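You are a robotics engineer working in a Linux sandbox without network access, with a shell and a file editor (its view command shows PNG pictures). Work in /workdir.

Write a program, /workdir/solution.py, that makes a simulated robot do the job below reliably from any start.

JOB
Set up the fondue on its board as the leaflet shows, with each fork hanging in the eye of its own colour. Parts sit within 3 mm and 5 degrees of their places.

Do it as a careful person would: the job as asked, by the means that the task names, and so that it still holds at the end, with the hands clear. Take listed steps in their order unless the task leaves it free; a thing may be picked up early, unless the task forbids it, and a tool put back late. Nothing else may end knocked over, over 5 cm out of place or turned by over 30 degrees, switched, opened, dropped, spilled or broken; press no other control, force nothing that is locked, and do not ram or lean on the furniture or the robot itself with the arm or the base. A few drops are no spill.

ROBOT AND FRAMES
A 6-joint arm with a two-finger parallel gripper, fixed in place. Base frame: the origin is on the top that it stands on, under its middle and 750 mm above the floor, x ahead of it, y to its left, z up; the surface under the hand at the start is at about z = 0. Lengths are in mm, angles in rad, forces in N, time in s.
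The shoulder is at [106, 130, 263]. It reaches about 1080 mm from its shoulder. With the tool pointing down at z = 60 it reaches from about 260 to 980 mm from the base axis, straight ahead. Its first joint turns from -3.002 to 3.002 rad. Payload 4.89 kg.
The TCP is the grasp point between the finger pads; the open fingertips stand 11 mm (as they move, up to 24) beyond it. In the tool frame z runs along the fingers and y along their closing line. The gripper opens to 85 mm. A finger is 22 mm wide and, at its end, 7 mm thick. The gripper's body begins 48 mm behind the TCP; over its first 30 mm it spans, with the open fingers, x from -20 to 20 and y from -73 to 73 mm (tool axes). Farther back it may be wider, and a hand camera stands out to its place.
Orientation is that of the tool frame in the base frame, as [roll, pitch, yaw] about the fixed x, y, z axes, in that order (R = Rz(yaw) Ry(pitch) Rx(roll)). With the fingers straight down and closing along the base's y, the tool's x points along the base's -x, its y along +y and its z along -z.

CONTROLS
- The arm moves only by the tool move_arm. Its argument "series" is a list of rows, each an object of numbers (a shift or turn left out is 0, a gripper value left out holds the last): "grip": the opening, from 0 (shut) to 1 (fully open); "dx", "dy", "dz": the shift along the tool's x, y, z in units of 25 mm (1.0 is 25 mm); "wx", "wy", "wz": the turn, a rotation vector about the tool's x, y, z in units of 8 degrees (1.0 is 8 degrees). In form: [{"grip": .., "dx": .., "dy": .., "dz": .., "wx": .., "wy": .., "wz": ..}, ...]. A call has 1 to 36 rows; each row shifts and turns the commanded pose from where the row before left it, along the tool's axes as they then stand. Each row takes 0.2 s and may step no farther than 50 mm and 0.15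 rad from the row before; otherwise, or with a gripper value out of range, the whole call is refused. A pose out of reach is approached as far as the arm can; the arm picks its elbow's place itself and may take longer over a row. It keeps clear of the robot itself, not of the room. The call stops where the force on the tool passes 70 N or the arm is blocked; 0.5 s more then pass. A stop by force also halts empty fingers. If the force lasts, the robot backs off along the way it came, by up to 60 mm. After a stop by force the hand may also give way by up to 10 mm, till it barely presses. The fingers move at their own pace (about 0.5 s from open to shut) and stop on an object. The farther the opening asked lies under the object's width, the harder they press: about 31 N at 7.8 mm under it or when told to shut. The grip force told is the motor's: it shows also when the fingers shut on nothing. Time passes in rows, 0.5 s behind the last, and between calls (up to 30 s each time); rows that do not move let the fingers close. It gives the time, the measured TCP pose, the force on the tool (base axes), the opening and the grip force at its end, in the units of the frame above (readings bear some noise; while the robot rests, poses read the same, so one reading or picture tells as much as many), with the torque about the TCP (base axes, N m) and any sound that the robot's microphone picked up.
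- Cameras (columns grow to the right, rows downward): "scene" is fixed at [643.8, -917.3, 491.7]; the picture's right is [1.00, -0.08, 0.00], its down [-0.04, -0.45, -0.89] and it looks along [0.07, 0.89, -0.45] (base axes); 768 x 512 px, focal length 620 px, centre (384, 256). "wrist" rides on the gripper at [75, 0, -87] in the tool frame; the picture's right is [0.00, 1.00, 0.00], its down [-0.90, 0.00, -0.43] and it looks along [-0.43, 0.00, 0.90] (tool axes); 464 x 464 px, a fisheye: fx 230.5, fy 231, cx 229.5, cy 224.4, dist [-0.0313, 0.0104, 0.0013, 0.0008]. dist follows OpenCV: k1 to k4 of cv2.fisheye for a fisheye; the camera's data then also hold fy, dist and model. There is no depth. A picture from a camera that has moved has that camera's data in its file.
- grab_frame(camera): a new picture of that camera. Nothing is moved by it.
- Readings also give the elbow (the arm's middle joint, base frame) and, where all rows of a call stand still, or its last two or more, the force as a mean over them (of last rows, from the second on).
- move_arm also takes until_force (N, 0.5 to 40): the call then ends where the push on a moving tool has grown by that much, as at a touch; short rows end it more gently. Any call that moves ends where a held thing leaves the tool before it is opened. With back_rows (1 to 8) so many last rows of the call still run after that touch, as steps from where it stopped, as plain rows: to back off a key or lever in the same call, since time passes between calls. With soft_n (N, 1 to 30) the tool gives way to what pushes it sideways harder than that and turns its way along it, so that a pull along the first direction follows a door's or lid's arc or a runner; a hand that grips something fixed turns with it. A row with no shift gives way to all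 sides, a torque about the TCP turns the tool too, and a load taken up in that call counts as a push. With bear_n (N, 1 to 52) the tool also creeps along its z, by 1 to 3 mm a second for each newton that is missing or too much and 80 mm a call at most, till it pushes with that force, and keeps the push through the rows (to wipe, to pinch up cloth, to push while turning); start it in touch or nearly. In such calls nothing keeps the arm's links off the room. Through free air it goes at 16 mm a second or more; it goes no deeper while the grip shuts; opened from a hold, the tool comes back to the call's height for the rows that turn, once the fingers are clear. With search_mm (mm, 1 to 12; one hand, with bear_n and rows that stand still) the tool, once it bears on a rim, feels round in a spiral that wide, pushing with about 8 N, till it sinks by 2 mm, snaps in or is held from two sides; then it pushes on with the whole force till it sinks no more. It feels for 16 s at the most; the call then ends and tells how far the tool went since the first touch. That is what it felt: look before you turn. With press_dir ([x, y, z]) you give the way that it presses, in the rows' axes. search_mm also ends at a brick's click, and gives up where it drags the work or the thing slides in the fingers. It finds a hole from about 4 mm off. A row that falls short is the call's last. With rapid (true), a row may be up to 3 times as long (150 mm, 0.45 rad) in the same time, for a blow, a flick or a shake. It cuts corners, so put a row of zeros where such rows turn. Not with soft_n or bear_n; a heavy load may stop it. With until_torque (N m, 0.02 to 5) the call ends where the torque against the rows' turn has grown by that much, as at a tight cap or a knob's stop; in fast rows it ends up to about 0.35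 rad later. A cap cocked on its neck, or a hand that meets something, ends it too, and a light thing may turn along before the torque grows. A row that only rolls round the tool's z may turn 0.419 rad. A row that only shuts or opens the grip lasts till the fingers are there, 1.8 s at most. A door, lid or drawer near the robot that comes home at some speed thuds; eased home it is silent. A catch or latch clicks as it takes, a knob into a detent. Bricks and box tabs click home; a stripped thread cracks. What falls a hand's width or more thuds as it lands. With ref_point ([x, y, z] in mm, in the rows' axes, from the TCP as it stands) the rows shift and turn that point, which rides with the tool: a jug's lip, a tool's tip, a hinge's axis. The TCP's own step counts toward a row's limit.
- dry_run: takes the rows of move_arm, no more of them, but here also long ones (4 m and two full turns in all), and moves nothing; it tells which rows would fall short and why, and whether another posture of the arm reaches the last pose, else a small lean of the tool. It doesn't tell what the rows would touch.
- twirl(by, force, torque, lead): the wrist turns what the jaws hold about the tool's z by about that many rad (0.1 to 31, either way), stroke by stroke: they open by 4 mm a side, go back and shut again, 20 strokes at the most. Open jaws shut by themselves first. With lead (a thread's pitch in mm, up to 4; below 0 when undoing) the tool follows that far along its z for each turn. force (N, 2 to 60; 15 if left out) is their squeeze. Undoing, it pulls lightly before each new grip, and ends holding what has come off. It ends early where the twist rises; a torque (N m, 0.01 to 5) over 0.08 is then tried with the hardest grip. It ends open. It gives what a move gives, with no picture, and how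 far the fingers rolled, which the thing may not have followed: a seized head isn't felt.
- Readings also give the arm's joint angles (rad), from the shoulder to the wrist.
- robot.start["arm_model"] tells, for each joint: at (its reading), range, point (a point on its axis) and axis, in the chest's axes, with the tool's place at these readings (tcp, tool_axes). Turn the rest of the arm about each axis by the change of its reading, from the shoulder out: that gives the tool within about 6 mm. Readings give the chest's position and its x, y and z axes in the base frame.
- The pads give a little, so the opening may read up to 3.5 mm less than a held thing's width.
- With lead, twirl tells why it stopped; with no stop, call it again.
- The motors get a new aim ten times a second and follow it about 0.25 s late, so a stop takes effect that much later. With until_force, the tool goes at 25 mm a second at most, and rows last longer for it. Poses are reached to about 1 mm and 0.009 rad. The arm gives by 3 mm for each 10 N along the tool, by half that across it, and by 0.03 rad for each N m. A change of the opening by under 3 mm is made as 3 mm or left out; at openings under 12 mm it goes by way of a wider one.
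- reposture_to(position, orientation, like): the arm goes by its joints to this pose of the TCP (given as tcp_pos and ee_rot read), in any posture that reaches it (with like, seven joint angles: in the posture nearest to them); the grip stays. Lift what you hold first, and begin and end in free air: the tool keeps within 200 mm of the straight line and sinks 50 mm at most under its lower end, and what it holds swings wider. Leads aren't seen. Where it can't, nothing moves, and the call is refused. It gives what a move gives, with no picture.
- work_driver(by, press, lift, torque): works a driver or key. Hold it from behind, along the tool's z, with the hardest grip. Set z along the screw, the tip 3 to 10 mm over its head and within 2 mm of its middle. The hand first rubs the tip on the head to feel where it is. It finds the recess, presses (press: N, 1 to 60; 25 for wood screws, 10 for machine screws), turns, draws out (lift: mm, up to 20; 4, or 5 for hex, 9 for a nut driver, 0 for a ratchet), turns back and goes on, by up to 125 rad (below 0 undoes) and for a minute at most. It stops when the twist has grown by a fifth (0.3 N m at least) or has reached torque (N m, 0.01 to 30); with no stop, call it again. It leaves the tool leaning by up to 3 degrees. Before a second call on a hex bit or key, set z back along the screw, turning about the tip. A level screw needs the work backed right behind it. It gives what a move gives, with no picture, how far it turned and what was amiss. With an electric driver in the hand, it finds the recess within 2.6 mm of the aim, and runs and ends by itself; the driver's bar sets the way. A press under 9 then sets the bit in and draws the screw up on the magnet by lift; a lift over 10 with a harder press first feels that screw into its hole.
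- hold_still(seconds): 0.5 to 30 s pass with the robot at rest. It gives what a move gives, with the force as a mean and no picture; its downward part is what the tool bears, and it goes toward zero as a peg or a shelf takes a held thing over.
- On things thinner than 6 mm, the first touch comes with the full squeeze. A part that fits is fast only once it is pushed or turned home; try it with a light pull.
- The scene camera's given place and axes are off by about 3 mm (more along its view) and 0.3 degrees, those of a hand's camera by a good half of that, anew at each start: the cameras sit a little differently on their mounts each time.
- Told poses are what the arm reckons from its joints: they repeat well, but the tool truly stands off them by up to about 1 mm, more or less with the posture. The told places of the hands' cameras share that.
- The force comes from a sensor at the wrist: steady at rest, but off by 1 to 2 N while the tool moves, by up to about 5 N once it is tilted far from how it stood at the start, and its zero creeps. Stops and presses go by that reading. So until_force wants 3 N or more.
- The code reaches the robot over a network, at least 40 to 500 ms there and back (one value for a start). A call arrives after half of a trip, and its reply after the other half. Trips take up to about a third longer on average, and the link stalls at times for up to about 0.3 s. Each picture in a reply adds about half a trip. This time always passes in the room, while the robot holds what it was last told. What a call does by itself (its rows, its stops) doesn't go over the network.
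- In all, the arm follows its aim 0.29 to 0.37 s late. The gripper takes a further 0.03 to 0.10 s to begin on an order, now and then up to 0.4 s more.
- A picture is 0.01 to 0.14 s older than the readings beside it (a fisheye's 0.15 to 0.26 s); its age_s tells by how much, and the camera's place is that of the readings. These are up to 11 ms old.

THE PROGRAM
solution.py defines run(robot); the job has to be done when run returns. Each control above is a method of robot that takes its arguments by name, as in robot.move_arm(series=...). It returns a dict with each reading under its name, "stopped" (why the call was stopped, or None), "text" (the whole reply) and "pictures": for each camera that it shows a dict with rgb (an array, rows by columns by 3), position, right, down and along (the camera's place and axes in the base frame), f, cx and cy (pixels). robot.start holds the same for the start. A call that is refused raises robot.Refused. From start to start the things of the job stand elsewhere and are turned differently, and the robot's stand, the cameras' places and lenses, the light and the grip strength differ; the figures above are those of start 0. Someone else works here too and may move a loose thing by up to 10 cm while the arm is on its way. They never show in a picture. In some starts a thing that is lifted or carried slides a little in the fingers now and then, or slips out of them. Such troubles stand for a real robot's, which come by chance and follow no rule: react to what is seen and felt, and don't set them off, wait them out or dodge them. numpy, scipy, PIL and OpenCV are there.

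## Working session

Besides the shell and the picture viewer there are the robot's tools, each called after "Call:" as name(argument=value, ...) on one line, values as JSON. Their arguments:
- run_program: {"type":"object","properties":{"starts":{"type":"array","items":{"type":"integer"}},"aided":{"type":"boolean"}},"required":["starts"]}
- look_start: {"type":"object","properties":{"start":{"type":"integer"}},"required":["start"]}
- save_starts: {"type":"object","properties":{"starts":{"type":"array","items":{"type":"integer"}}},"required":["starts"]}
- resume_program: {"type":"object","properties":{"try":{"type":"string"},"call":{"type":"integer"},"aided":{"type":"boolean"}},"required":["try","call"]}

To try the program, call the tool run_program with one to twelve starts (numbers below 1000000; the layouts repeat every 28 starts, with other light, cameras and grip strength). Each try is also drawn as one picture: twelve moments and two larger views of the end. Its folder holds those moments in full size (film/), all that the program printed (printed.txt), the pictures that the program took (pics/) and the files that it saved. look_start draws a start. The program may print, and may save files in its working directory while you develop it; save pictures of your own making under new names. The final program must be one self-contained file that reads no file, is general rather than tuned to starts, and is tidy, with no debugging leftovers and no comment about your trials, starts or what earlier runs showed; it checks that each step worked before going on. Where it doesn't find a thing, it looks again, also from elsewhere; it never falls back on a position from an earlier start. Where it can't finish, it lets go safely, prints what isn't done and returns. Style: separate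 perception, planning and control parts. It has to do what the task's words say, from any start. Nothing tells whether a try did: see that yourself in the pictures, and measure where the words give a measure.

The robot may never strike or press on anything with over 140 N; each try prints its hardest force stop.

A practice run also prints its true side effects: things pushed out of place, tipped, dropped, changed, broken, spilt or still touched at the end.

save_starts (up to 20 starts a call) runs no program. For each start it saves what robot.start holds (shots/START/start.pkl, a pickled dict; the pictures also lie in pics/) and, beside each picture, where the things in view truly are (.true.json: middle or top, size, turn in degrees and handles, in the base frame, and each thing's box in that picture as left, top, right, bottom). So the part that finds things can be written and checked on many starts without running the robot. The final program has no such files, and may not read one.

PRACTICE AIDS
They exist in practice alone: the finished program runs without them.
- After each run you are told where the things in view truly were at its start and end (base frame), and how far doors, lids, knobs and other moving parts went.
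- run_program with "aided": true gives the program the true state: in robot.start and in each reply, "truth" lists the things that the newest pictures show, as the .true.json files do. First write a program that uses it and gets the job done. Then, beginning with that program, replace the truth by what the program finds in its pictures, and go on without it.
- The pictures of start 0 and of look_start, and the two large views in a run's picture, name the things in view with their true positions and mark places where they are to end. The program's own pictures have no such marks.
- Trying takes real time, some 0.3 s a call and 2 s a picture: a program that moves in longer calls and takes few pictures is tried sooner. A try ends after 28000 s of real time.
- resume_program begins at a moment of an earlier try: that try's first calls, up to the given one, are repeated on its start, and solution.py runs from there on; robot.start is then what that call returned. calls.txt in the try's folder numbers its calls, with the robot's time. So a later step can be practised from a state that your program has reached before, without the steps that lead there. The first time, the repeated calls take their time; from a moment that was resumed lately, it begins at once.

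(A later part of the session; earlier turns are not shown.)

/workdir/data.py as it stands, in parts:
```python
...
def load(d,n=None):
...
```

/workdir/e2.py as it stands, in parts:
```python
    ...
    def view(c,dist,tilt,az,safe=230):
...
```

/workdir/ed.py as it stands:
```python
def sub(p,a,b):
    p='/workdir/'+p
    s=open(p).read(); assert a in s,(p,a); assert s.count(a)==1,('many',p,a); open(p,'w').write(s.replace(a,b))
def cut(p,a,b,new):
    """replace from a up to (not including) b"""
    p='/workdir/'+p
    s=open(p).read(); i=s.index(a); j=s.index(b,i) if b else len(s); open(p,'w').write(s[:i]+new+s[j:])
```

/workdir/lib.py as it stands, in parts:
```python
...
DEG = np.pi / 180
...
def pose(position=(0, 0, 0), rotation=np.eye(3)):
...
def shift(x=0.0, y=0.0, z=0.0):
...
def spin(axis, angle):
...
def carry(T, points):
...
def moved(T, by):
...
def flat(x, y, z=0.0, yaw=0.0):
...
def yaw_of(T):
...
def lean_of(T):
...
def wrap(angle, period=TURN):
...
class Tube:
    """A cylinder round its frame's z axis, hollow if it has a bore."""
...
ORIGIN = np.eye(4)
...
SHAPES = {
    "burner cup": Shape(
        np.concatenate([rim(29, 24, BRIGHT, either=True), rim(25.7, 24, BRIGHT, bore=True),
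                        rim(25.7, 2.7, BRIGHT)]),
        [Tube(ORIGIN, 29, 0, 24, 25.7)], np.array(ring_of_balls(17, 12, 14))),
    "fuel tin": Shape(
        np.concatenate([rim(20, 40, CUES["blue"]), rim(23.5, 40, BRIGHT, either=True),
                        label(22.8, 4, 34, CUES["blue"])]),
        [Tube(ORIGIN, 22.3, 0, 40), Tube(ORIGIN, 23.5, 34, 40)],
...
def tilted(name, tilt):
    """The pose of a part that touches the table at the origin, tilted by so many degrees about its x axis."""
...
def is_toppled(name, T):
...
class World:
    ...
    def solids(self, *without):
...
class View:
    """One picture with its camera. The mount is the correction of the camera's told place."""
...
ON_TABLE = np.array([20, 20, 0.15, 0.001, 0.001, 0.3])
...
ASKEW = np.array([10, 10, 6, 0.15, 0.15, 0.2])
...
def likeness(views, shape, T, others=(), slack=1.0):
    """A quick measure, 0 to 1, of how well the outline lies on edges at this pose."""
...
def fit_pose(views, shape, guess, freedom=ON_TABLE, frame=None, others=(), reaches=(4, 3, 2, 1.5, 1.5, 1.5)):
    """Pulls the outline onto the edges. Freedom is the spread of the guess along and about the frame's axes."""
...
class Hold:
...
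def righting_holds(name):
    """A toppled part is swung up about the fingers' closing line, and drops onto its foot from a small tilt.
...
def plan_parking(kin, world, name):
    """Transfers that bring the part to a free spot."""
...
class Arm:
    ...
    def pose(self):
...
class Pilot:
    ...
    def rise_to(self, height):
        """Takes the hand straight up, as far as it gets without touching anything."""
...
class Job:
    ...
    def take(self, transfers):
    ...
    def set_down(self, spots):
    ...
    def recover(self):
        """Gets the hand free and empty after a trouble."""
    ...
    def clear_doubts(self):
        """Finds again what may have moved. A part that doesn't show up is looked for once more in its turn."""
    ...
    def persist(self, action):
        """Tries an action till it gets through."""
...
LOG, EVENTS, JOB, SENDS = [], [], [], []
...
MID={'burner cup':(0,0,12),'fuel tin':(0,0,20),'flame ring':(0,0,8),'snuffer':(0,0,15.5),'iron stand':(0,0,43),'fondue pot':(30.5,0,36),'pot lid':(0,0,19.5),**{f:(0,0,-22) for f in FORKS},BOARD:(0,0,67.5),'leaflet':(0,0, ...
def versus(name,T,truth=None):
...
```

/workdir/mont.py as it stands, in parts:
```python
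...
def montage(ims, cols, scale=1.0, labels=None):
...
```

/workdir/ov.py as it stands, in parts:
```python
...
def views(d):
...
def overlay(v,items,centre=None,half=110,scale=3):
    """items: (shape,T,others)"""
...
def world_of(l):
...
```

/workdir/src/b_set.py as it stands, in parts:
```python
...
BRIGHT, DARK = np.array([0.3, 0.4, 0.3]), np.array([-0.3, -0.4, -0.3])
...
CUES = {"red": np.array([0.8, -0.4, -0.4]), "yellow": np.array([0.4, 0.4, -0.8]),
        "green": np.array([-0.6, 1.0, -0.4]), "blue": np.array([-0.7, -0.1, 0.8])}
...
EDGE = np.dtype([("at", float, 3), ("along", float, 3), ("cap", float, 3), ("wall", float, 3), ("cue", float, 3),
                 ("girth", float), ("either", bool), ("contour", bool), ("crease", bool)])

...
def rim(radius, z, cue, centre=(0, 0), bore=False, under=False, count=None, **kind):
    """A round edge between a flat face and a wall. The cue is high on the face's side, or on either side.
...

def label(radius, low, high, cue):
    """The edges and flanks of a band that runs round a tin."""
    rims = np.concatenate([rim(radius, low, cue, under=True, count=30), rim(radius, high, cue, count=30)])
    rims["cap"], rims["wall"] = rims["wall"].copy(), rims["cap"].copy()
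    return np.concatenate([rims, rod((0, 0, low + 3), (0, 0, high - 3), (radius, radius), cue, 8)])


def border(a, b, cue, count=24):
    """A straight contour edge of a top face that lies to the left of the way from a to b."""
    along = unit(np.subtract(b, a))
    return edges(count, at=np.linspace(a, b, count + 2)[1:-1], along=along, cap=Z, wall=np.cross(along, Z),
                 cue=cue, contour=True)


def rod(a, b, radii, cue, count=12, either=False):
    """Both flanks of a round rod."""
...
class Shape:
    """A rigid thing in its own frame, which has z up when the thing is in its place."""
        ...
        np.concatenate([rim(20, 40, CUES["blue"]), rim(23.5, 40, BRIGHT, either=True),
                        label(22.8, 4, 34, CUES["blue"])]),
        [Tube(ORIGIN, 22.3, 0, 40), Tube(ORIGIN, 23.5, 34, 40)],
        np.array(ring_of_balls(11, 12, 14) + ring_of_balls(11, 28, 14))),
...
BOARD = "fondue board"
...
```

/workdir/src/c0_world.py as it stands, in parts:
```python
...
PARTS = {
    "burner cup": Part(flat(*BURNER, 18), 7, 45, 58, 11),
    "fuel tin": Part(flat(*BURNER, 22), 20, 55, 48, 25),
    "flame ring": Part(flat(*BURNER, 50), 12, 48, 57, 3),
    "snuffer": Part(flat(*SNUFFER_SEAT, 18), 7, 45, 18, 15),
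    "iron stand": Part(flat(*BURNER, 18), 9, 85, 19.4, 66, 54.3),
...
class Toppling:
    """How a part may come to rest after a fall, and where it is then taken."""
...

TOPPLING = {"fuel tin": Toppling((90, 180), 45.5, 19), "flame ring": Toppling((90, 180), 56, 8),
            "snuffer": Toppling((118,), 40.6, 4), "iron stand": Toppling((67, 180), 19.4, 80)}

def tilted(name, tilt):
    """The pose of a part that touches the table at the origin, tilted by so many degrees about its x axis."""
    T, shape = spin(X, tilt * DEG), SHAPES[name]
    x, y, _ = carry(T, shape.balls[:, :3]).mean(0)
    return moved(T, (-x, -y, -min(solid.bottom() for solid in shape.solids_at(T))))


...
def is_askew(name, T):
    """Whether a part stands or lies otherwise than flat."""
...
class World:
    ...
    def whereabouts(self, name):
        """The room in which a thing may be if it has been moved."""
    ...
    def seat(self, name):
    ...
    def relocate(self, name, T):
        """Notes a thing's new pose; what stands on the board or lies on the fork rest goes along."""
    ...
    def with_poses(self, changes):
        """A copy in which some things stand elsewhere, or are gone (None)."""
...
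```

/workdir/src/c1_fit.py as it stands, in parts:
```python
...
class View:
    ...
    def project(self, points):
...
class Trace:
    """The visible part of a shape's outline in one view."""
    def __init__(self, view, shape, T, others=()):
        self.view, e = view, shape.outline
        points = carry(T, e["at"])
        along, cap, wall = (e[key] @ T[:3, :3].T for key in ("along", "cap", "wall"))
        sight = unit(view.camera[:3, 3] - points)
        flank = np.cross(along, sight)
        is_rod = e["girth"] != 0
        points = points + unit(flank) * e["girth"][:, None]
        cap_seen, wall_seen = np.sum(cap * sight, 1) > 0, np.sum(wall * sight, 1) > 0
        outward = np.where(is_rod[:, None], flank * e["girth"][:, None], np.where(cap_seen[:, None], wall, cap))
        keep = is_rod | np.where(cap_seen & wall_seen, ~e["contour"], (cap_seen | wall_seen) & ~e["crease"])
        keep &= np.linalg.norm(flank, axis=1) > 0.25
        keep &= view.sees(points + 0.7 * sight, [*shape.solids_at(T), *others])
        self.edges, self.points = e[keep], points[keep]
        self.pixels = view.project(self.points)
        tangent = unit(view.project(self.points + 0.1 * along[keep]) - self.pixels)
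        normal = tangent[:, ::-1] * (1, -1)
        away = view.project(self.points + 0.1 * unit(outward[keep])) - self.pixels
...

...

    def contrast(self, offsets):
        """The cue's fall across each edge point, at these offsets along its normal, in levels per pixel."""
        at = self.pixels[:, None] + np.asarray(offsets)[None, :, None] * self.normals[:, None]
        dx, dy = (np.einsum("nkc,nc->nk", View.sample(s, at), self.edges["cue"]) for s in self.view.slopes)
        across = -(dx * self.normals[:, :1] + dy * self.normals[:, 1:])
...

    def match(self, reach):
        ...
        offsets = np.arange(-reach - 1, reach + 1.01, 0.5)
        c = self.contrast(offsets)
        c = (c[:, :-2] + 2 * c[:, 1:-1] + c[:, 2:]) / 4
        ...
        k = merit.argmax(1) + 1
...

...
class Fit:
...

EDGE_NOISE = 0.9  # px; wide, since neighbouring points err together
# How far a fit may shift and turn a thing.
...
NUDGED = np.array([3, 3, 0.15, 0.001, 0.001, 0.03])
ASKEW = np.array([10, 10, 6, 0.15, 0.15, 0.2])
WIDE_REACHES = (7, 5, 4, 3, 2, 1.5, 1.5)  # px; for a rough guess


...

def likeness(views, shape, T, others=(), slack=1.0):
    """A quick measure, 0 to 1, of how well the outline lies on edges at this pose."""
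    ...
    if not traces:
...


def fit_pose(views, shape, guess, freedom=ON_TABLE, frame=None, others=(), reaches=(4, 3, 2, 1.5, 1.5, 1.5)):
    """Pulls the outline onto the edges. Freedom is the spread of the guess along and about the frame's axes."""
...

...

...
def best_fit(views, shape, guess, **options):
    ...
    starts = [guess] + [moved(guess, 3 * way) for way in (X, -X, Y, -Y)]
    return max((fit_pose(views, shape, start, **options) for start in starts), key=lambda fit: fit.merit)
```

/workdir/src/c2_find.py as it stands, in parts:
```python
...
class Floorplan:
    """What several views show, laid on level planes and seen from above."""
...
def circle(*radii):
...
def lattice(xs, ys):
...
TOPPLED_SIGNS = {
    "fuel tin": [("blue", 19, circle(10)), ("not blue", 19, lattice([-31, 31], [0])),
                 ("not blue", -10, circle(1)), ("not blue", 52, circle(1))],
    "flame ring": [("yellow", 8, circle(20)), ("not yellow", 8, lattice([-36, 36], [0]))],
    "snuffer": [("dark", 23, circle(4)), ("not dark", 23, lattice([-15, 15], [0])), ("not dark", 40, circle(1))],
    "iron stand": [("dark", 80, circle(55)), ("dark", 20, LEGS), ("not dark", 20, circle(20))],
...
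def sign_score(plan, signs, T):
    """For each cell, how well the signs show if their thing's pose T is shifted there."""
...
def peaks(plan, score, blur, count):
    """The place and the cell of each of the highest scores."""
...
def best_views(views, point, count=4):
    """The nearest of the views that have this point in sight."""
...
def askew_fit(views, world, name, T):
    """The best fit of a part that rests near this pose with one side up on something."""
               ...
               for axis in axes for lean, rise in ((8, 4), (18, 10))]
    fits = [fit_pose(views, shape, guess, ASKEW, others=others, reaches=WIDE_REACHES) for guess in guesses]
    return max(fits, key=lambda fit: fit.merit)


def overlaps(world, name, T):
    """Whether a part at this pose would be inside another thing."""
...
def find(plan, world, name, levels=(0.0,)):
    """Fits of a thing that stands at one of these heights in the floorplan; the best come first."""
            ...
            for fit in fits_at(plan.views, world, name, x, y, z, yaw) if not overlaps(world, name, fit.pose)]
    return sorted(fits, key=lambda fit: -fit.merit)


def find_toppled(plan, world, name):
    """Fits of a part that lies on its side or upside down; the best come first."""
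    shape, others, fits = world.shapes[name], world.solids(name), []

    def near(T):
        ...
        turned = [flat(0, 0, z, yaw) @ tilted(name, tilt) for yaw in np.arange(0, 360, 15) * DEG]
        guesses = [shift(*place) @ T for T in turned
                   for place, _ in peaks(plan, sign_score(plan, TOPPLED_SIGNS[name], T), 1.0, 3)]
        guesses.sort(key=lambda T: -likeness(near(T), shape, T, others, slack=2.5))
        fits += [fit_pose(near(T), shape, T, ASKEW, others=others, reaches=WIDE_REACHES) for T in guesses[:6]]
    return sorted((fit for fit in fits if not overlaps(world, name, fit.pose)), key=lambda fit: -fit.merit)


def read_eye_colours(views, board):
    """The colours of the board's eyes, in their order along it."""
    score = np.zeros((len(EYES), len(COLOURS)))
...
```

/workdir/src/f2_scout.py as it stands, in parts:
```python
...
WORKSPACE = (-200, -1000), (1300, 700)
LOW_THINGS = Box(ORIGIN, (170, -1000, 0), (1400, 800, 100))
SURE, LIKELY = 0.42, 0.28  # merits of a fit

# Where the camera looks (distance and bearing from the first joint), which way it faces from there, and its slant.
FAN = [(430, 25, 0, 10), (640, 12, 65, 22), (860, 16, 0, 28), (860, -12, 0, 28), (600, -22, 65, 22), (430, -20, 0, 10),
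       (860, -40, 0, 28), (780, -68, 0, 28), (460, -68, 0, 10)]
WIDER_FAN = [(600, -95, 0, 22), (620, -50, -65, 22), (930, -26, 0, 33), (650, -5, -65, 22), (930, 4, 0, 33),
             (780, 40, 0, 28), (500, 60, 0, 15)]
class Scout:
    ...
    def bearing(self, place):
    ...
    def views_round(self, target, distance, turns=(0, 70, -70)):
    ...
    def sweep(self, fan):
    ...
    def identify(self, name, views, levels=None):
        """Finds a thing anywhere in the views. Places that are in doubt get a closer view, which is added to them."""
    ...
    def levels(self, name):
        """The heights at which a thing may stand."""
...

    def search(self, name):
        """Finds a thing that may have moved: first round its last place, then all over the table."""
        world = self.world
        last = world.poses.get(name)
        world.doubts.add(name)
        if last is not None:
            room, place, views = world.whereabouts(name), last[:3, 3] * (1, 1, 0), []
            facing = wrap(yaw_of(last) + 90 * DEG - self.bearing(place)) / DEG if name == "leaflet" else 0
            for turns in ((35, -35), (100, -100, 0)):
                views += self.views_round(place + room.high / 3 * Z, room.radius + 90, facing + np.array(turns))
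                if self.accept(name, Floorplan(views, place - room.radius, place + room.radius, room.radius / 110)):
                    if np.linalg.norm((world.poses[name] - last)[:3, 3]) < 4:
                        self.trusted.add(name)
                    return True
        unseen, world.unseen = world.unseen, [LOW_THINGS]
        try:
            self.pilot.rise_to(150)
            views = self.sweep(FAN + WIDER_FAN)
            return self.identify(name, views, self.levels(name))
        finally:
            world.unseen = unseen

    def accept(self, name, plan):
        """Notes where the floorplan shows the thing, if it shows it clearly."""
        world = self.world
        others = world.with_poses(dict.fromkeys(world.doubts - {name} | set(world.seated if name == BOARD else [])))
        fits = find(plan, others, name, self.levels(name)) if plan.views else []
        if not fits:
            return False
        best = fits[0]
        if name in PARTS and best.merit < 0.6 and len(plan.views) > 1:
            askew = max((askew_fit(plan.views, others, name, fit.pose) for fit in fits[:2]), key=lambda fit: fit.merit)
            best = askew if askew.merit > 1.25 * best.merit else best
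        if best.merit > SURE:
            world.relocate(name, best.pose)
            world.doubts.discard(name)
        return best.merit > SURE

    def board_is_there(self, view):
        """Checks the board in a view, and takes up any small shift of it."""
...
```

View /workdir/v/a.png

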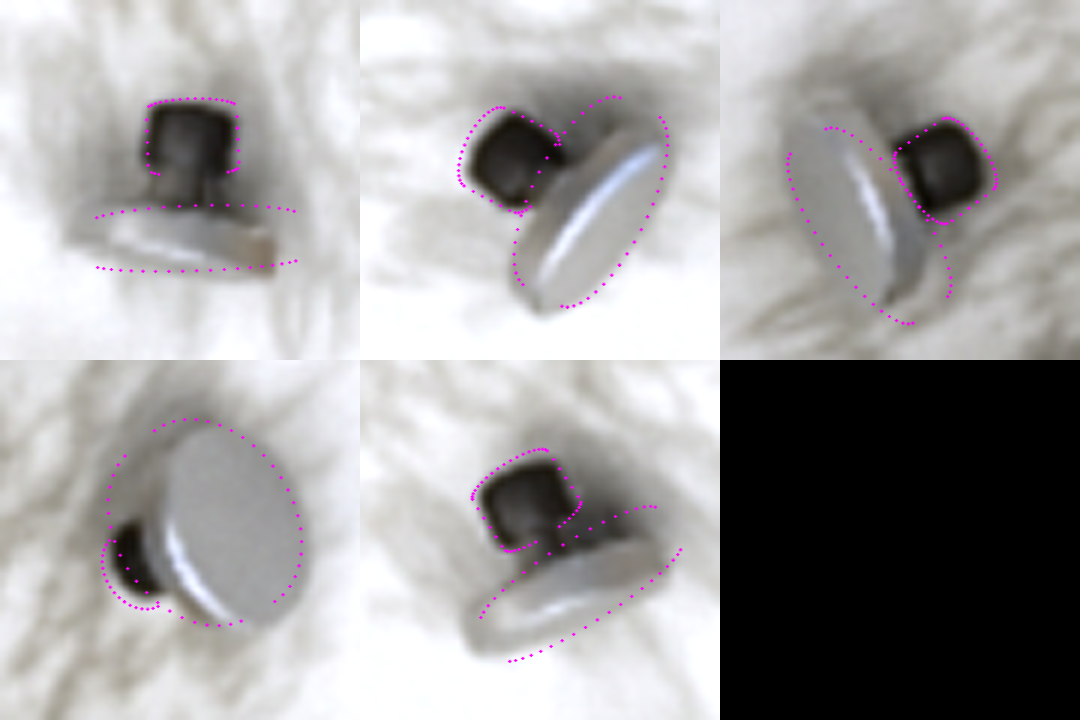

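```bash
cd /workdir; cat > t35.py <<'E'
from ov import *
d,n,a='020_start89','snuffer',24
L,_=pickle.load(open(f'runs/{d}/views.pkl','rb'))
V=[View(l['pic'],l['tool'],l['gap'],L[-1]['mount'].copy()) for l in L[a:a+5]]
w=world_of(L[a]); t=[t for t in L[a]['truth'] if t['name']==n][0]
T=flat(0,0,0,283*DEG)@tilted(n,118); T=moved(T,(np.array(t['centre'])-carry(T,MID[n]))*(1,1,0))
for fr in (ON_TABLE,ASKEW):
    f=fit_pose(V,SHAPES[n],T,fr,others=w.solids(n)); print(f.merit,f.points,carry(f.pose,MID[n])-t['centre'],yaw_of(f.pose)/DEG,lean_of(f.pose)/DEG,[round(likeness(V,SHAPES[n],f.pose,w.solids(n),s),2) for s in (0.5,1,2.5)])
ims=[overlay(V[i],[(SHAPES[n],f.pose,[])],centre=t['centre'],half=30,scale=6) for i in range(5)]
cv2.imwrite('v/a.png',montage(ims,3,1.0))
E
python t35.py
```

```text
0.4836392034073654 391 [0.44 0.76 0.37] -90.43192111141106 118.00642875574412 [0.64, 0.67, 0.69]
0.507441523316328 396 [ 0.52  0.84 -1.8 ] -88.95461886602772 118.44240487459226 [0.65, 0.68, 0.68]
```

View /workdir/v/a.png

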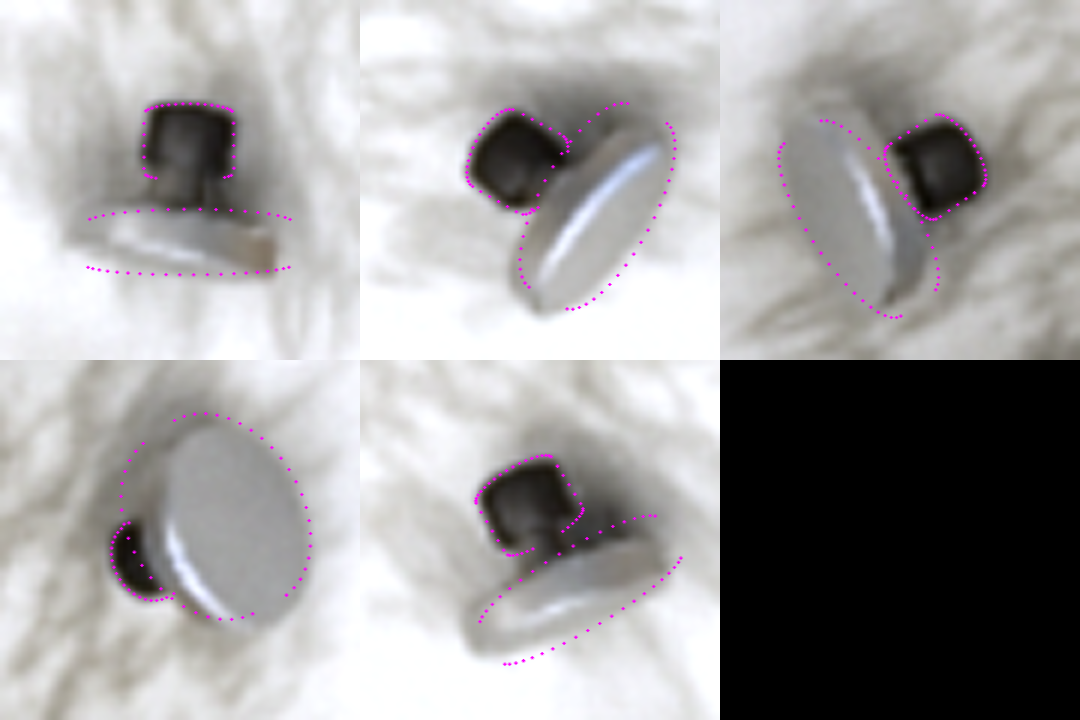

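```bash
cd /workdir; cat >> t35.py <<'E'
K=carry(f.pose,(0,0,24))*(1,1,0); F=[]
for dy in range(-30,31,5):
    G=pose(K)@spin(Z,dy*DEG)@pose(-K)@flat(*f.pose[:2,3],0,yaw_of(f.pose))@pose((0,0,tilted(n,118)[2,3]),tilted(n,118)[:3,:3])
    g=fit_pose(V,SHAPES[n],G,others=w.solids(n)); F.append(g)
    print(dy,f'{likeness(V,SHAPES[n],G,w.solids(n)):.2f} m {g.merit:.2f} yaw {yaw_of(g.pose)/DEG:.0f}',(carry(g.pose,MID[n])-t['centre']).round(1))
f=max(F,key=lambda g:g.merit)
ims=[overlay(V[i],[(SHAPES[n],f.pose,[])],centre=t['centre'],half=30,scale=6) for i in range(5)]
cv2.imwrite('v/a.png',montage(ims,3,0.7))
E
python t35.py
```

```text
0.4836392034073654 391 [0.44 0.76 0.37] -90.43192111141106 118.00642875574412 [0.64, 0.67, 0.69]
0.507441523316328 396 [ 0.52  0.84 -1.8 ] -88.95461886602772 118.44240487459226 [0.65, 0.68, 0.68]
-30 0.62 m 0.54 yaw -110 [ 0.1 -1.7  0.4]
-25 0.64 m 0.70 yaw -103 [ 0.1 -0.6  0.3]
-20 0.68 m 0.70 yaw -102 [ 0.1 -0.5  0.3]
-15 0.70 m 0.70 yaw -102 [ 0.2 -0.5  0.3]
-10 0.71 m 0.70 yaw -102 [ 0.2 -0.5  0.3]
-5 0.69 m 0.70 yaw -102 [ 0.2 -0.5  0.3]
0 0.66 m 0.70 yaw -102 [ 0.2 -0.5  0.3]
5 0.62 m 0.61 yaw -98 [ 0.3 -0.   0.3]
10 0.60 m 0.46 yaw -89 [0.6 1.2 0.4]
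15 0.58 m 0.34 yaw -78 [0.7 2.7 0.4]
20 0.57 m 0.32 yaw -74 [0.9 3.1 0.5]
25 0.55 m 0.29 yaw -67 [0.8 4.  0.5]
30 0.54 m 0.26 yaw -60 [0.4 4.7 0.5]
```

View /workdir/v/a.png

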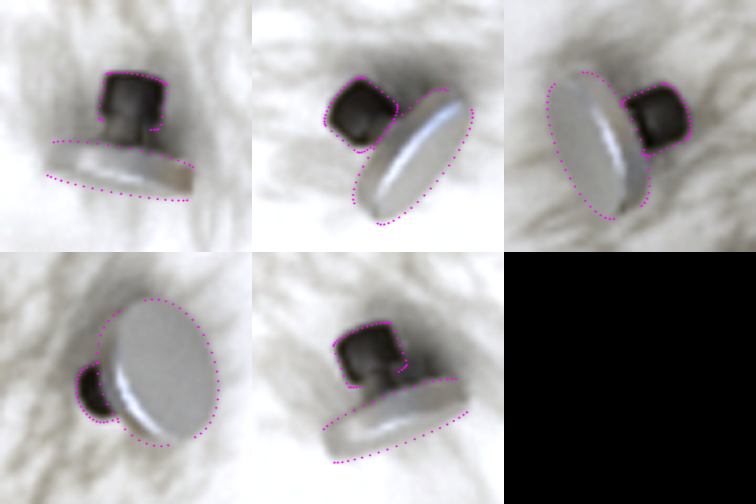

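```bash
cd /workdir; python - <<'E'
from ed import *
sub('src/c1_fit.py','''    def contrast(self, offsets):
        """The cue's fall across each edge point, at these offsets along its normal, in levels per pixel."""
        at = self.pixels[:, None] + np.asarray(offsets)[None, :, None] * self.normals[:, None]
''','''    def across(self, offsets):
        """For each point, the pixels at these offsets along its normal."""
        return self.pixels[:, None] + np.asarray(offsets)[None, :, None] * self.normals[:, None]

    def contrast(self, at):
        """The cue's fall across each edge point, if it were at these pixels, in levels per pixel."""
''')
sub('src/c1_fit.py','c = self.contrast(offsets)','c = self.contrast(self.across(offsets))')
cut('src/c1_fit.py','def likeness(','def fit_pose','''def likeness(views, shape, T, others=()):
    """A quick measure, 0 to 1, of how well the outline lies on edges at this pose."""
    traces = [t for t in (Trace(view, shape, T, others) for view in views) if len(t)]
    c = [np.maximum(t.contrast(t.across([-1, 0, 1])).max(1), 0) for t in traces]
    return sum(np.sum(each / (each + 6)) for each in c) / (sum(map(len, traces)) + 8)


def slide_onto_edges(views, shape, T, others):
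    """The best of the level shifts of a pose by a few millimetres, as a rough fit."""
    shifts = np.array([(x, y, 0) for x, y in product(np.linspace(-9, 9, 13), repeat=2)])
    traces = [t for t in (Trace(view, shape, T, others) for view in views) if len(t)]
    c = [np.maximum(t.contrast(t.view.project(t.points[:, None] + shifts)), 0) for t in traces]
    hits, count = sum((np.sum(each / (each + 6), 0) for each in c), np.zeros(len(shifts))), sum(map(len, traces))
    return Fit(moved(T, shifts[hits.argmax()]), hits.max() / max(count, 1), count)


''')
cut('src/c2_find.py','        guesses = [shift(*place) @ T for T in turned','def read_eye_colours','''        guesses = [shift(*place) @ T for T in turned
                   for place, _ in peaks(plan, sign_score(plan, TOPPLED_SIGNS[name], T), 1.0, 5)]
        rough = [slide_onto_edges(near(T), shape, T, others) for T in guesses if not overlaps(world, name, T)]
        fits += [fit_pose(near(fit.pose), shape, fit.pose, freedom, others=others)
                 for fit in best_first(rough)[:5] for freedom in (ON_TABLE, ASKEW)]
    return best_first(fits)


''')
sub('src/c2_find.py','''    return sorted(fits, key=lambda fit: -fit.merit)


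def find_toppled''','''    return best_first(fits)


def find_toppled''')
sub('src/c1_fit.py','''EDGE_NOISE = 0.9''','''def best_first(fits):
    return sorted(fits, key=lambda fit: -fit.merit)


EDGE_NOISE = 0.9''')
sub('src/c1_fit.py','''    return max((fit_pose(views, shape, start, **options) for start in starts), key=lambda fit: fit.merit)''','''    return best_first(fit_pose(views, shape, start, **options) for start in starts)[0]''')
sub('src/c1_fit.py','WIDE_REACHES = (7, 5, 4, 3, 2, 1.5, 1.5)  # px; for a rough guess\n','')
sub('src/c2_find.py','''    fits = [fit_pose(views, shape, guess, ASKEW, others=others, reaches=WIDE_REACHES) for guess in guesses]
    return max(fits, key=lambda fit: fit.merit)
''','''    return best_first(fit_pose(views, shape, guess, ASKEW, others=others, reaches=(7, 5, 4, 3, 2, 1.5, 1.5))
                      for guess in guesses)[0]
''')
sub('src/b_set.py','label(22.8, 4, 34, CUES["blue"])','label(23.4, 4, 34.5, CUES["blue"])')
E
sh mk.sh; python t33.py
```

```text
fuel tin 2 up 0.19 top 0.64/194 tilt 90 [ 0.4 -0.5 -0.5] rival 0.44 92 178 5s
fuel tin 5 up 0.16 top 0.63/348 tilt 90 [ 0.5 -0.6 -0.9] rival 0.50 92 177 13s
fuel tin 2 up 0.18 top 0.64/256 tilt 91 [-1.3  0.6  0.3] rival 0.36 90 95 5s
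fuel tin 5 up 0.17 top 0.62/467 tilt 91 [-1.2  0.6  0.2] rival 0.47 97 172 13s
snuffer 2 up 0.36 top 0.73/163 tilt 118 [ 0.5 -0.8 -1.8] rival 0.62 120 118 2s
snuffer 5 up 0.22 top 0.74/322 tilt 118 [ 0.4 -0.6 -1.5] rival 0.36 118 25 5s
iron stand 2 up 0.25 top 0.68/374 tilt 67 [ 0.8  0.1 -2.1] rival 0.41 70 91 11s
iron stand 5 up 0.14 top 0.72/735 tilt 67 [ 0.7  0.3 -1.6] rival 0.22 67 2 23s
```

View /workdir/v/a.png

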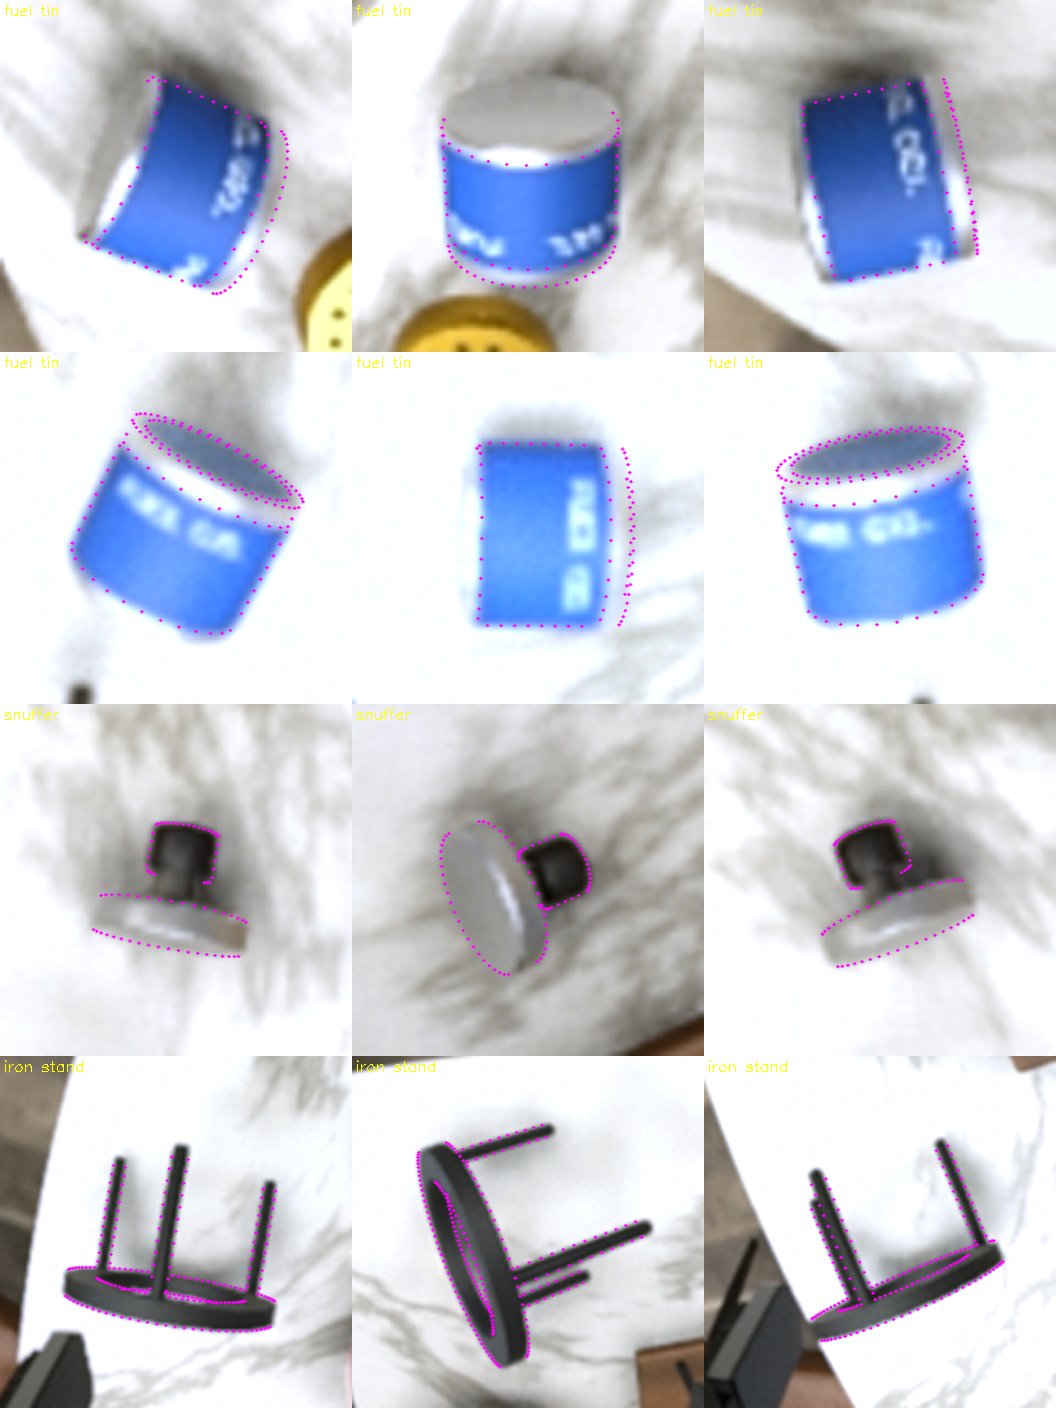

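```bash
cd /workdir; python - <<'E'
from ed import *
cut('src/c0_world.py','TOPPLING = {','def tilted','''TOPPLING = {"fuel tin": Toppling((90,), 46.5, 19), "snuffer": Toppling((118,), 40.6, 4),
            "iron stand": Toppling((67, 180), 19.4, 80)}


''')
sub('src/c2_find.py','''    "flame ring": [("yellow", 8, circle(20)), ("not yellow", 8, lattice([-36, 36], [0]))],
''','')
sub('src/b_set.py','''        [Tube(ORIGIN, 22.3, 0, 40), Tube(ORIGIN, 23.5, 34, 40)],''','''        [Tube(ORIGIN, 23.4, 0, 40)],''')
cut('src/f2_scout.py','    def search(self, name):','    def board_is_there','''    def search(self, name):
        """Finds a thing that may have moved: first round its last place, then all over the table."""
        world = self.world
        last = world.poses.get(name)
        world.doubts.add(name)
        if last is not None and self.search_round(name, last):
            if np.linalg.norm((world.poses[name] - last)[:3, 3]) < 4:
                self.trusted.add(name)
            return True
        unseen, world.unseen = world.unseen, [LOW_THINGS]
        try:
            self.pilot.rise_to(150)
            views = self.sweep(FAN + WIDER_FAN)
            if self.identify(name, views, self.levels(name)):
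                return True
            fits = find_toppled(Floorplan(views, *WORKSPACE, 3), world, name)
            return bool(fits) and self.search_round(name, fits[0].pose)
        finally:
            world.unseen = unseen

    def search_round(self, name, T):
        """Looks for a thing near this pose, with more views unless the first show it standing flat."""
        world, place, views = self.world, T[:3, 3] * (1, 1, 0), []
        room = world.with_poses({name: T}).whereabouts(name)
        facing = wrap(yaw_of(T) + 90 * DEG - self.bearing(place)) / DEG if name == "leaflet" else 0
        for turns, is_last in (((35, -35), False), ((100, -100, 0), True)):
            views += self.views_round(place + room.high / 3 * Z, room.radius + 90, facing + np.array(turns))
            others = world.with_poses(dict.fromkeys(world.doubts | set(world.seated if name == BOARD else [])))
            plan = Floorplan(views, place - room.radius, place + room.radius, room.radius / 110)
            fits = find_anyhow(plan, others, name, self.levels(name), is_last) if views else []
            if fits and fits[0].merit > SURE and (is_last or not is_askew(name, fits[0].pose)):
                world.relocate(name, fits[0].pose)
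                world.doubts.discard(name)
                return True
        return False

''')
sub('src/f2_scout.py','SURE, LIKELY = 0.42, 0.28  # merits of a fit\n','')
sub('src/c1_fit.py','EDGE_NOISE = 0.9','CLEAR, SURE, LIKELY = 0.6, 0.42, 0.28  # merits of a fit\nEDGE_NOISE = 0.9')
sub('src/c2_find.py','''    shape, others, fits = world.shapes[name], world.solids(name), []
''','''    if name not in TOPPLING:
        return []
    shape, others, fits = world.shapes[name], world.solids(name), []
''')
sub('src/c2_find.py','''def read_eye_colours''','''def find_anyhow(plan, world, name, levels, maybe_toppled):
    """As find, but a part that doesn't show clearly may also rest askew, or lie toppled."""
    fits = find(plan, world, name, levels)
    merit = fits[0].merit if fits else 0
    if name not in PARTS or merit > CLEAR or len(plan.views) < 2:
        return fits
    odd = [askew_fit(plan.views, world, name, fit.pose) for fit in fits[:2]]
    if maybe_toppled and merit < SURE:
        odd += find_toppled(plan, world, name)
    return best_first(fits + [fit for fit in odd if fit.merit > 1.25 * merit])


def read_eye_colours''')
E
sh mk.sh; cat > t36.py <<'E'
from ov import *
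import glob,copy as cp
old=Shape(np.concatenate([rim(20,40,CUES["blue"]),rim(23.5,40,BRIGHT,either=True),rim(22.3,0,DARK,under=True,contour=True)]),[Tube(ORIGIN,22.3,0,40),Tube(ORIGIN,23.5,34,40)],SHAPES['fuel tin'].balls)
n='fuel tin'
for d in sorted(glob.glob('runs/01[78]_start*')):
    ev_=open(d+'/events.txt').read().split('\n'); idx=[int(e.split()[0]) for e in ev_ if 'measure fuel tin' in e][:2]
    if len(idx)<2: continue
    L,_=pickle.load(open(f'{d}/views.pkl','rb')); mk=lambda i:View(L[i]['pic'],L[i]['tool'],L[i]['gap'],L[-1]['mount'].copy())
    V=[mk(i) for i in idx]; w=world_of(L[idx[1]]); t=[t for t in L[idx[1]]['truth'] if t['name']==n][0]; out=d[-2:]
    S=[mk(i) for i in range(9)]; S=best_views(S,w.poses[n][:3,3])
    j=[i for i,l in enumerate(L) if l['held']==n][-1]+1; w2=world_of(L[j+1]); Vs=[mk(j)]
    for sh in (old,SHAPES[n]):
        f=fit_pose(V,sh,w.poses[n],others=w.solids(n)); g=fit_pose(S,sh,w.poses[n],others=w.solids(n)); h=fit_pose(Vs,sh,w2.poses[n],NUDGED,others=w2.solids(n))
        out+=f" | {f.merit:.2f} {(f.pose[:2,3]-t['centre'][:2]).round(1)} far {g.merit:.2f} seat {h.merit:.2f} {np.linalg.norm((h.pose-w2.seat(n))[:2,3]):.1f}"
    print(out,flush=True)
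E
python t36.py
```

```text
65 | 0.60 [0.3 0.2] far 0.56 seat 0.76 0.3 | 0.53 [0.3 0.1] far 0.36 seat 0.64 0.3
67 | 0.48 [-0.9  0.5] far 0.51 seat 0.77 0.4 | 0.48 [-0.5  0.6] far 0.34 seat 0.65 0.4
68 | 0.53 [-1.4 -0.3] far 0.58 seat 0.75 0.9 | 0.46 [-1.3 -0.5] far 0.45 seat 0.62 0.8
69 | 0.61 [-0.7 -0.6] far 0.53 seat 0.76 0.8 | 0.54 [-0.4 -0.7] far 0.43 seat 0.63 0.8
70 | 0.67 [-0.2  0.6] far 0.63 seat 0.72 0.3 | 0.57 [-0.1  0.5] far 0.47 seat 0.62 0.3
71 | 0.61 [-1.6  1.1] far 0.71 seat 0.76 0.4 | 0.59 [-1.5  1.1] far 0.57 seat 0.63 0.3
72 | 0.69 [-0.2  0.6] far 0.61 seat 0.74 0.9 | 0.63 [-0.2  0.5] far 0.44 seat 0.61 0.8
66 | 0.60 [ 0.6 -0. ] far 0.60 seat 0.74 0.6 | 0.56 [ 0.7 -0.1] far 0.50 seat 0.63 0.6
73 | 0.61 [-1.7  0.7] far 0.55 seat 0.72 0.8 | 0.54 [-1.4  0.6] far 0.44 seat 0.61 0.9
74 | 0.64 [0.4 1.1] far 0.65 seat 0.76 0.6 | 0.58 [0.5 1. ] far 0.53 seat 0.63 0.5
76 | 0.38 [-54.9 -20.8] far 0.70 seat 0.73 0.4 | 0.33 [-54.9 -20.8] far 0.56 seat 0.62 0.5
77 | 0.62 [-0.5  0.9] far 0.64 seat 0.67 0.4 | 0.54 [-0.2  0.7] far 0.53 seat 0.57 0.4
78 | 0.60 [0.  0.3] far 0.62 seat 0.64 0.3 | 0.54 [0.2 0.2] far 0.50 seat 0.52 0.2
79 | 0.58 [0.5 0.4] far 0.65 seat 0.77 0.6 | 0.55 [0.6 0.4] far 0.50 seat 0.66 0.6
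80 | 0.62 [-0.6  0.9] far 0.60 seat 0.74 0.5 | 0.54 [-0.4  0.9] far 0.46 seat 0.62 0.5
81 | 0.61 [-0.5  0.2] far 0.69 seat 0.75 0.7 | 0.61 [-0.4  0.2] far 0.51 seat 0.65 0.6
82 | 0.63 [-1.  -0.4] far 0.54 seat 0.73 0.9 | 0.58 [-0.9 -0.4] far 0.38 seat 0.63 1.0
```

```bash
cd /workdir; python - <<'E'
from ed import *
sub('src/b_set.py','''("contour", bool), ("crease", bool)])''','''("contour", bool), ("crease", bool), ("side_on", bool)])''')
cut('src/b_set.py','def label(','def border','''def label(radius, low, high, cue):
    """The edges and flanks of a band that runs round a tin; they count only where it is seen from the side."""
    rims = np.concatenate([rim(radius, low, cue, under=True, count=30), rim(radius, high, cue, count=30)])
    rims["cap"], rims["wall"] = rims["wall"].copy(), rims["cap"].copy()
    band = np.concatenate([rims, rod((0, 0, low + 3), (0, 0, high - 3), (radius, radius), cue, 10)])
    band["side_on"] = True
    return band


''')
sub('src/b_set.py','''                        label(23.4, 4, 34.5, CUES["blue"])]),
        [Tube(ORIGIN, 23.4, 0, 40)],''','''                        rim(22.3, 0, DARK, under=True, contour=True), label(23.4, 4, 34.5, CUES["blue"])]),
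        [Tube(ORIGIN, 22.3, 0, 40), Tube(ORIGIN, 23.5, 34, 40)],''')
sub('src/c1_fit.py','''        keep &= np.linalg.norm(flank, axis=1) > 0.25
''','''        keep &= (np.linalg.norm(flank, axis=1) > 0.25) & ~(e["side_on"] & (np.abs(sight @ T[:3, 2]) > 0.68))
''')
E
sh mk.sh; python t36.py | cut -d'|' -f1,3 | paste - -; python t33.py
```

```text
65 | 0.60 [0.3 0.2] far 0.56 seat 0.76 0.3	67 | 0.48 [-0.9  0.5] far 0.51 seat 0.77 0.4
68 | 0.53 [-1.4 -0.3] far 0.58 seat 0.75 0.9	69 | 0.61 [-0.7 -0.6] far 0.53 seat 0.76 0.8
70 | 0.67 [-0.2  0.6] far 0.63 seat 0.72 0.3	71 | 0.61 [-1.6  1.1] far 0.71 seat 0.76 0.4
72 | 0.69 [-0.2  0.6] far 0.59 seat 0.74 0.9	66 | 0.60 [ 0.6 -0. ] far 0.60 seat 0.74 0.6
73 | 0.61 [-1.7  0.7] far 0.55 seat 0.72 0.8	74 | 0.64 [0.4 1.1] far 0.65 seat 0.76 0.6
76 | 0.38 [-54.9 -20.8] far 0.70 seat 0.73 0.4	77 | 0.62 [-0.5  0.9] far 0.64 seat 0.67 0.4
78 | 0.60 [0.  0.3] far 0.62 seat 0.64 0.3	79 | 0.58 [0.5 0.4] far 0.65 seat 0.77 0.6
80 | 0.62 [-0.6  0.9] far 0.60 seat 0.74 0.5	81 | 0.61 [-0.5  0.2] far 0.69 seat 0.75 0.7
82 | 0.63 [-1.  -0.4] far 0.54 seat 0.73 0.9	
fuel tin 2 up 0.22 top 0.63/248 tilt 90 [ 0.4 -0.4 -0.5] rival 0.47 92 178 3s
fuel tin 5 up 0.18 top 0.59/450 tilt 90 [ 0.5 -0.6 -0.5] rival 0.49 92 178 8s
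fuel tin 2 up 0.21 top 0.60/310 tilt 91 [-1.3  0.6 -0. ] rival 0.50 91 178 3s
fuel tin 5 up 0.19 top 0.56/573 tilt 91 [-1.2  0.7  0.1] rival 0.55 92 177 8s
snuffer 2 up 0.36 top 0.73/163 tilt 118 [ 0.5 -0.8 -1.8] rival 0.62 120 118 2s
snuffer 5 up 0.22 top 0.74/322 tilt 118 [ 0.4 -0.6 -1.5] rival 0.36 118 25 5s
iron stand 2 up 0.25 top 0.68/374 tilt 67 [ 0.8  0.1 -2.1] rival 0.41 70 91 11s
iron stand 5 up 0.14 top 0.72/735 tilt 67 [ 0.7  0.3 -1.6] rival 0.22 67 2 22s
```

```bash
cd /workdir; python - <<'E'
from ed import *
sub('src/b_set.py','''("side_on", bool)])''','''("aspect", int)])
END_ON, SIDE_ON = 1, -1  # aspects: from where a thing has to be seen for an edge to count''')
cut('src/b_set.py','def label(','def border','''def label(radius, low, high, cue):
    """The edges and flanks of a band that runs round a tin."""
    rims = np.concatenate([rim(radius, low, cue, under=True, count=30), rim(radius, high, cue, count=30)])
    rims["cap"], rims["wall"] = rims["wall"].copy(), rims["cap"].copy()
    band = np.concatenate([rims, rod((0, 0, low + 3), (0, 0, high - 3), (radius, radius), cue, 10)])
    band["aspect"] = SIDE_ON
    return band


''')
sub('src/b_set.py','''rim(23.5, 40, BRIGHT, either=True),
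                        rim(22.3, 0, DARK, under=True, contour=True), label(23.4, 4, 34.5, CUES["blue"])]),''','''label(23.4, 4, 34.5, CUES["blue"]),
                        rim(23.5, 40, BRIGHT, either=True, aspect=END_ON),
                        rim(22.3, 0, DARK, under=True, contour=True, aspect=END_ON)]),''')
sub('src/c1_fit.py','''~(e["side_on"] & (np.abs(sight @ T[:3, 2]) > 0.68))''','''(e["aspect"] * (np.abs(sight @ T[:3, 2]) - 0.68) >= 0)''')
E
sh mk.sh; python t36.py | cut -d'|' -f1,3 | paste - - | head -4; python t33.py | head -4
cat > scen.py <<'E'


def topple(job, name, tilt=90):
    global holds
    keep = holds
    if is_toppled(name, job.world.poses[name]):
        hs = [Hold(h.tool, h.width, h.play, h.cost, False, h.tip_up, tilted(name, tilt)) for h in keep(name, job.world.poses[name])]
    elif name == 'iron stand':
        hs = [Hold(h.tool, h.width, h.play, h.cost, False, h.tip_up, tilted(name, 67)) for h in righting_holds(name)]
    else:
        hs = [Hold(h.tool, h.width, h.play, 0, False, h.tip_up, tilted(name, tilt) @ spin(Z, s * 90 * DEG)) for h in keep(name, ORIGIN)[:8] for s in (-1, 1) if abs(h.tool[2, 2]) < 0.8]
    holds = lambda n, T: hs
    try:
        tr = plan_parking(job.kin, job.world, name)
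        if not tr: print('cannot topple', name); return
        t = job.take(tr); job.set_down([t.spot])
    finally: holds = keep
    job.clear_doubts()
    T = job.world.poses.get(name)
    print(name, len(LOG), 'lost' if T is None else f'{lean_of(T)/DEG:.0f}' + versus(name, T))
_assemble = Job.assemble
def scenario(self):
    self.persist(self.scout.survey)
    for name, tilt in SCENARIO:
        try: topple(self, name, tilt)
        except Trouble as t: print(name, t); self.recover()
    while len(self.world.seated) < 5: self.persist(self.advance)
SCENARIO = [('fuel tin', 90), ('snuffer', 90), ('iron stand', 67)]
Job.assemble = scenario
E
cat lib.py scen.py > solution.py
```

```text
65 | 0.60 [0.3 0.2] far 0.56 seat 0.76 0.3	67 | 0.48 [-0.9  0.5] far 0.51 seat 0.77 0.4
68 | 0.53 [-1.4 -0.3] far 0.58 seat 0.75 0.9	69 | 0.61 [-0.7 -0.6] far 0.53 seat 0.76 0.8
70 | 0.67 [-0.2  0.6] far 0.63 seat 0.72 0.3	71 | 0.61 [-1.6  1.1] far 0.71 seat 0.76 0.4
72 | 0.69 [-0.2  0.6] far 0.65 seat 0.74 0.9	66 | 0.60 [ 0.6 -0. ] far 0.60 seat 0.74 0.6
fuel tin 2 up 0.22 top 0.70/134 tilt 89 [0.2 0.1 0.8] rival 0.51 90 179 3s
fuel tin 5 up 0.18 top 0.71/287 tilt 90 [0.4 0.  0.2] rival 0.60 91 179 8s
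fuel tin 2 up 0.21 top 0.70/100 tilt 91 [-0.6  0.2  0.7] rival 0.57 90 179 3s
fuel tin 5 up 0.19 top 0.73/215 tilt 91 [-0.3  0.3  0.5] rival 0.62 90 179 8s
```

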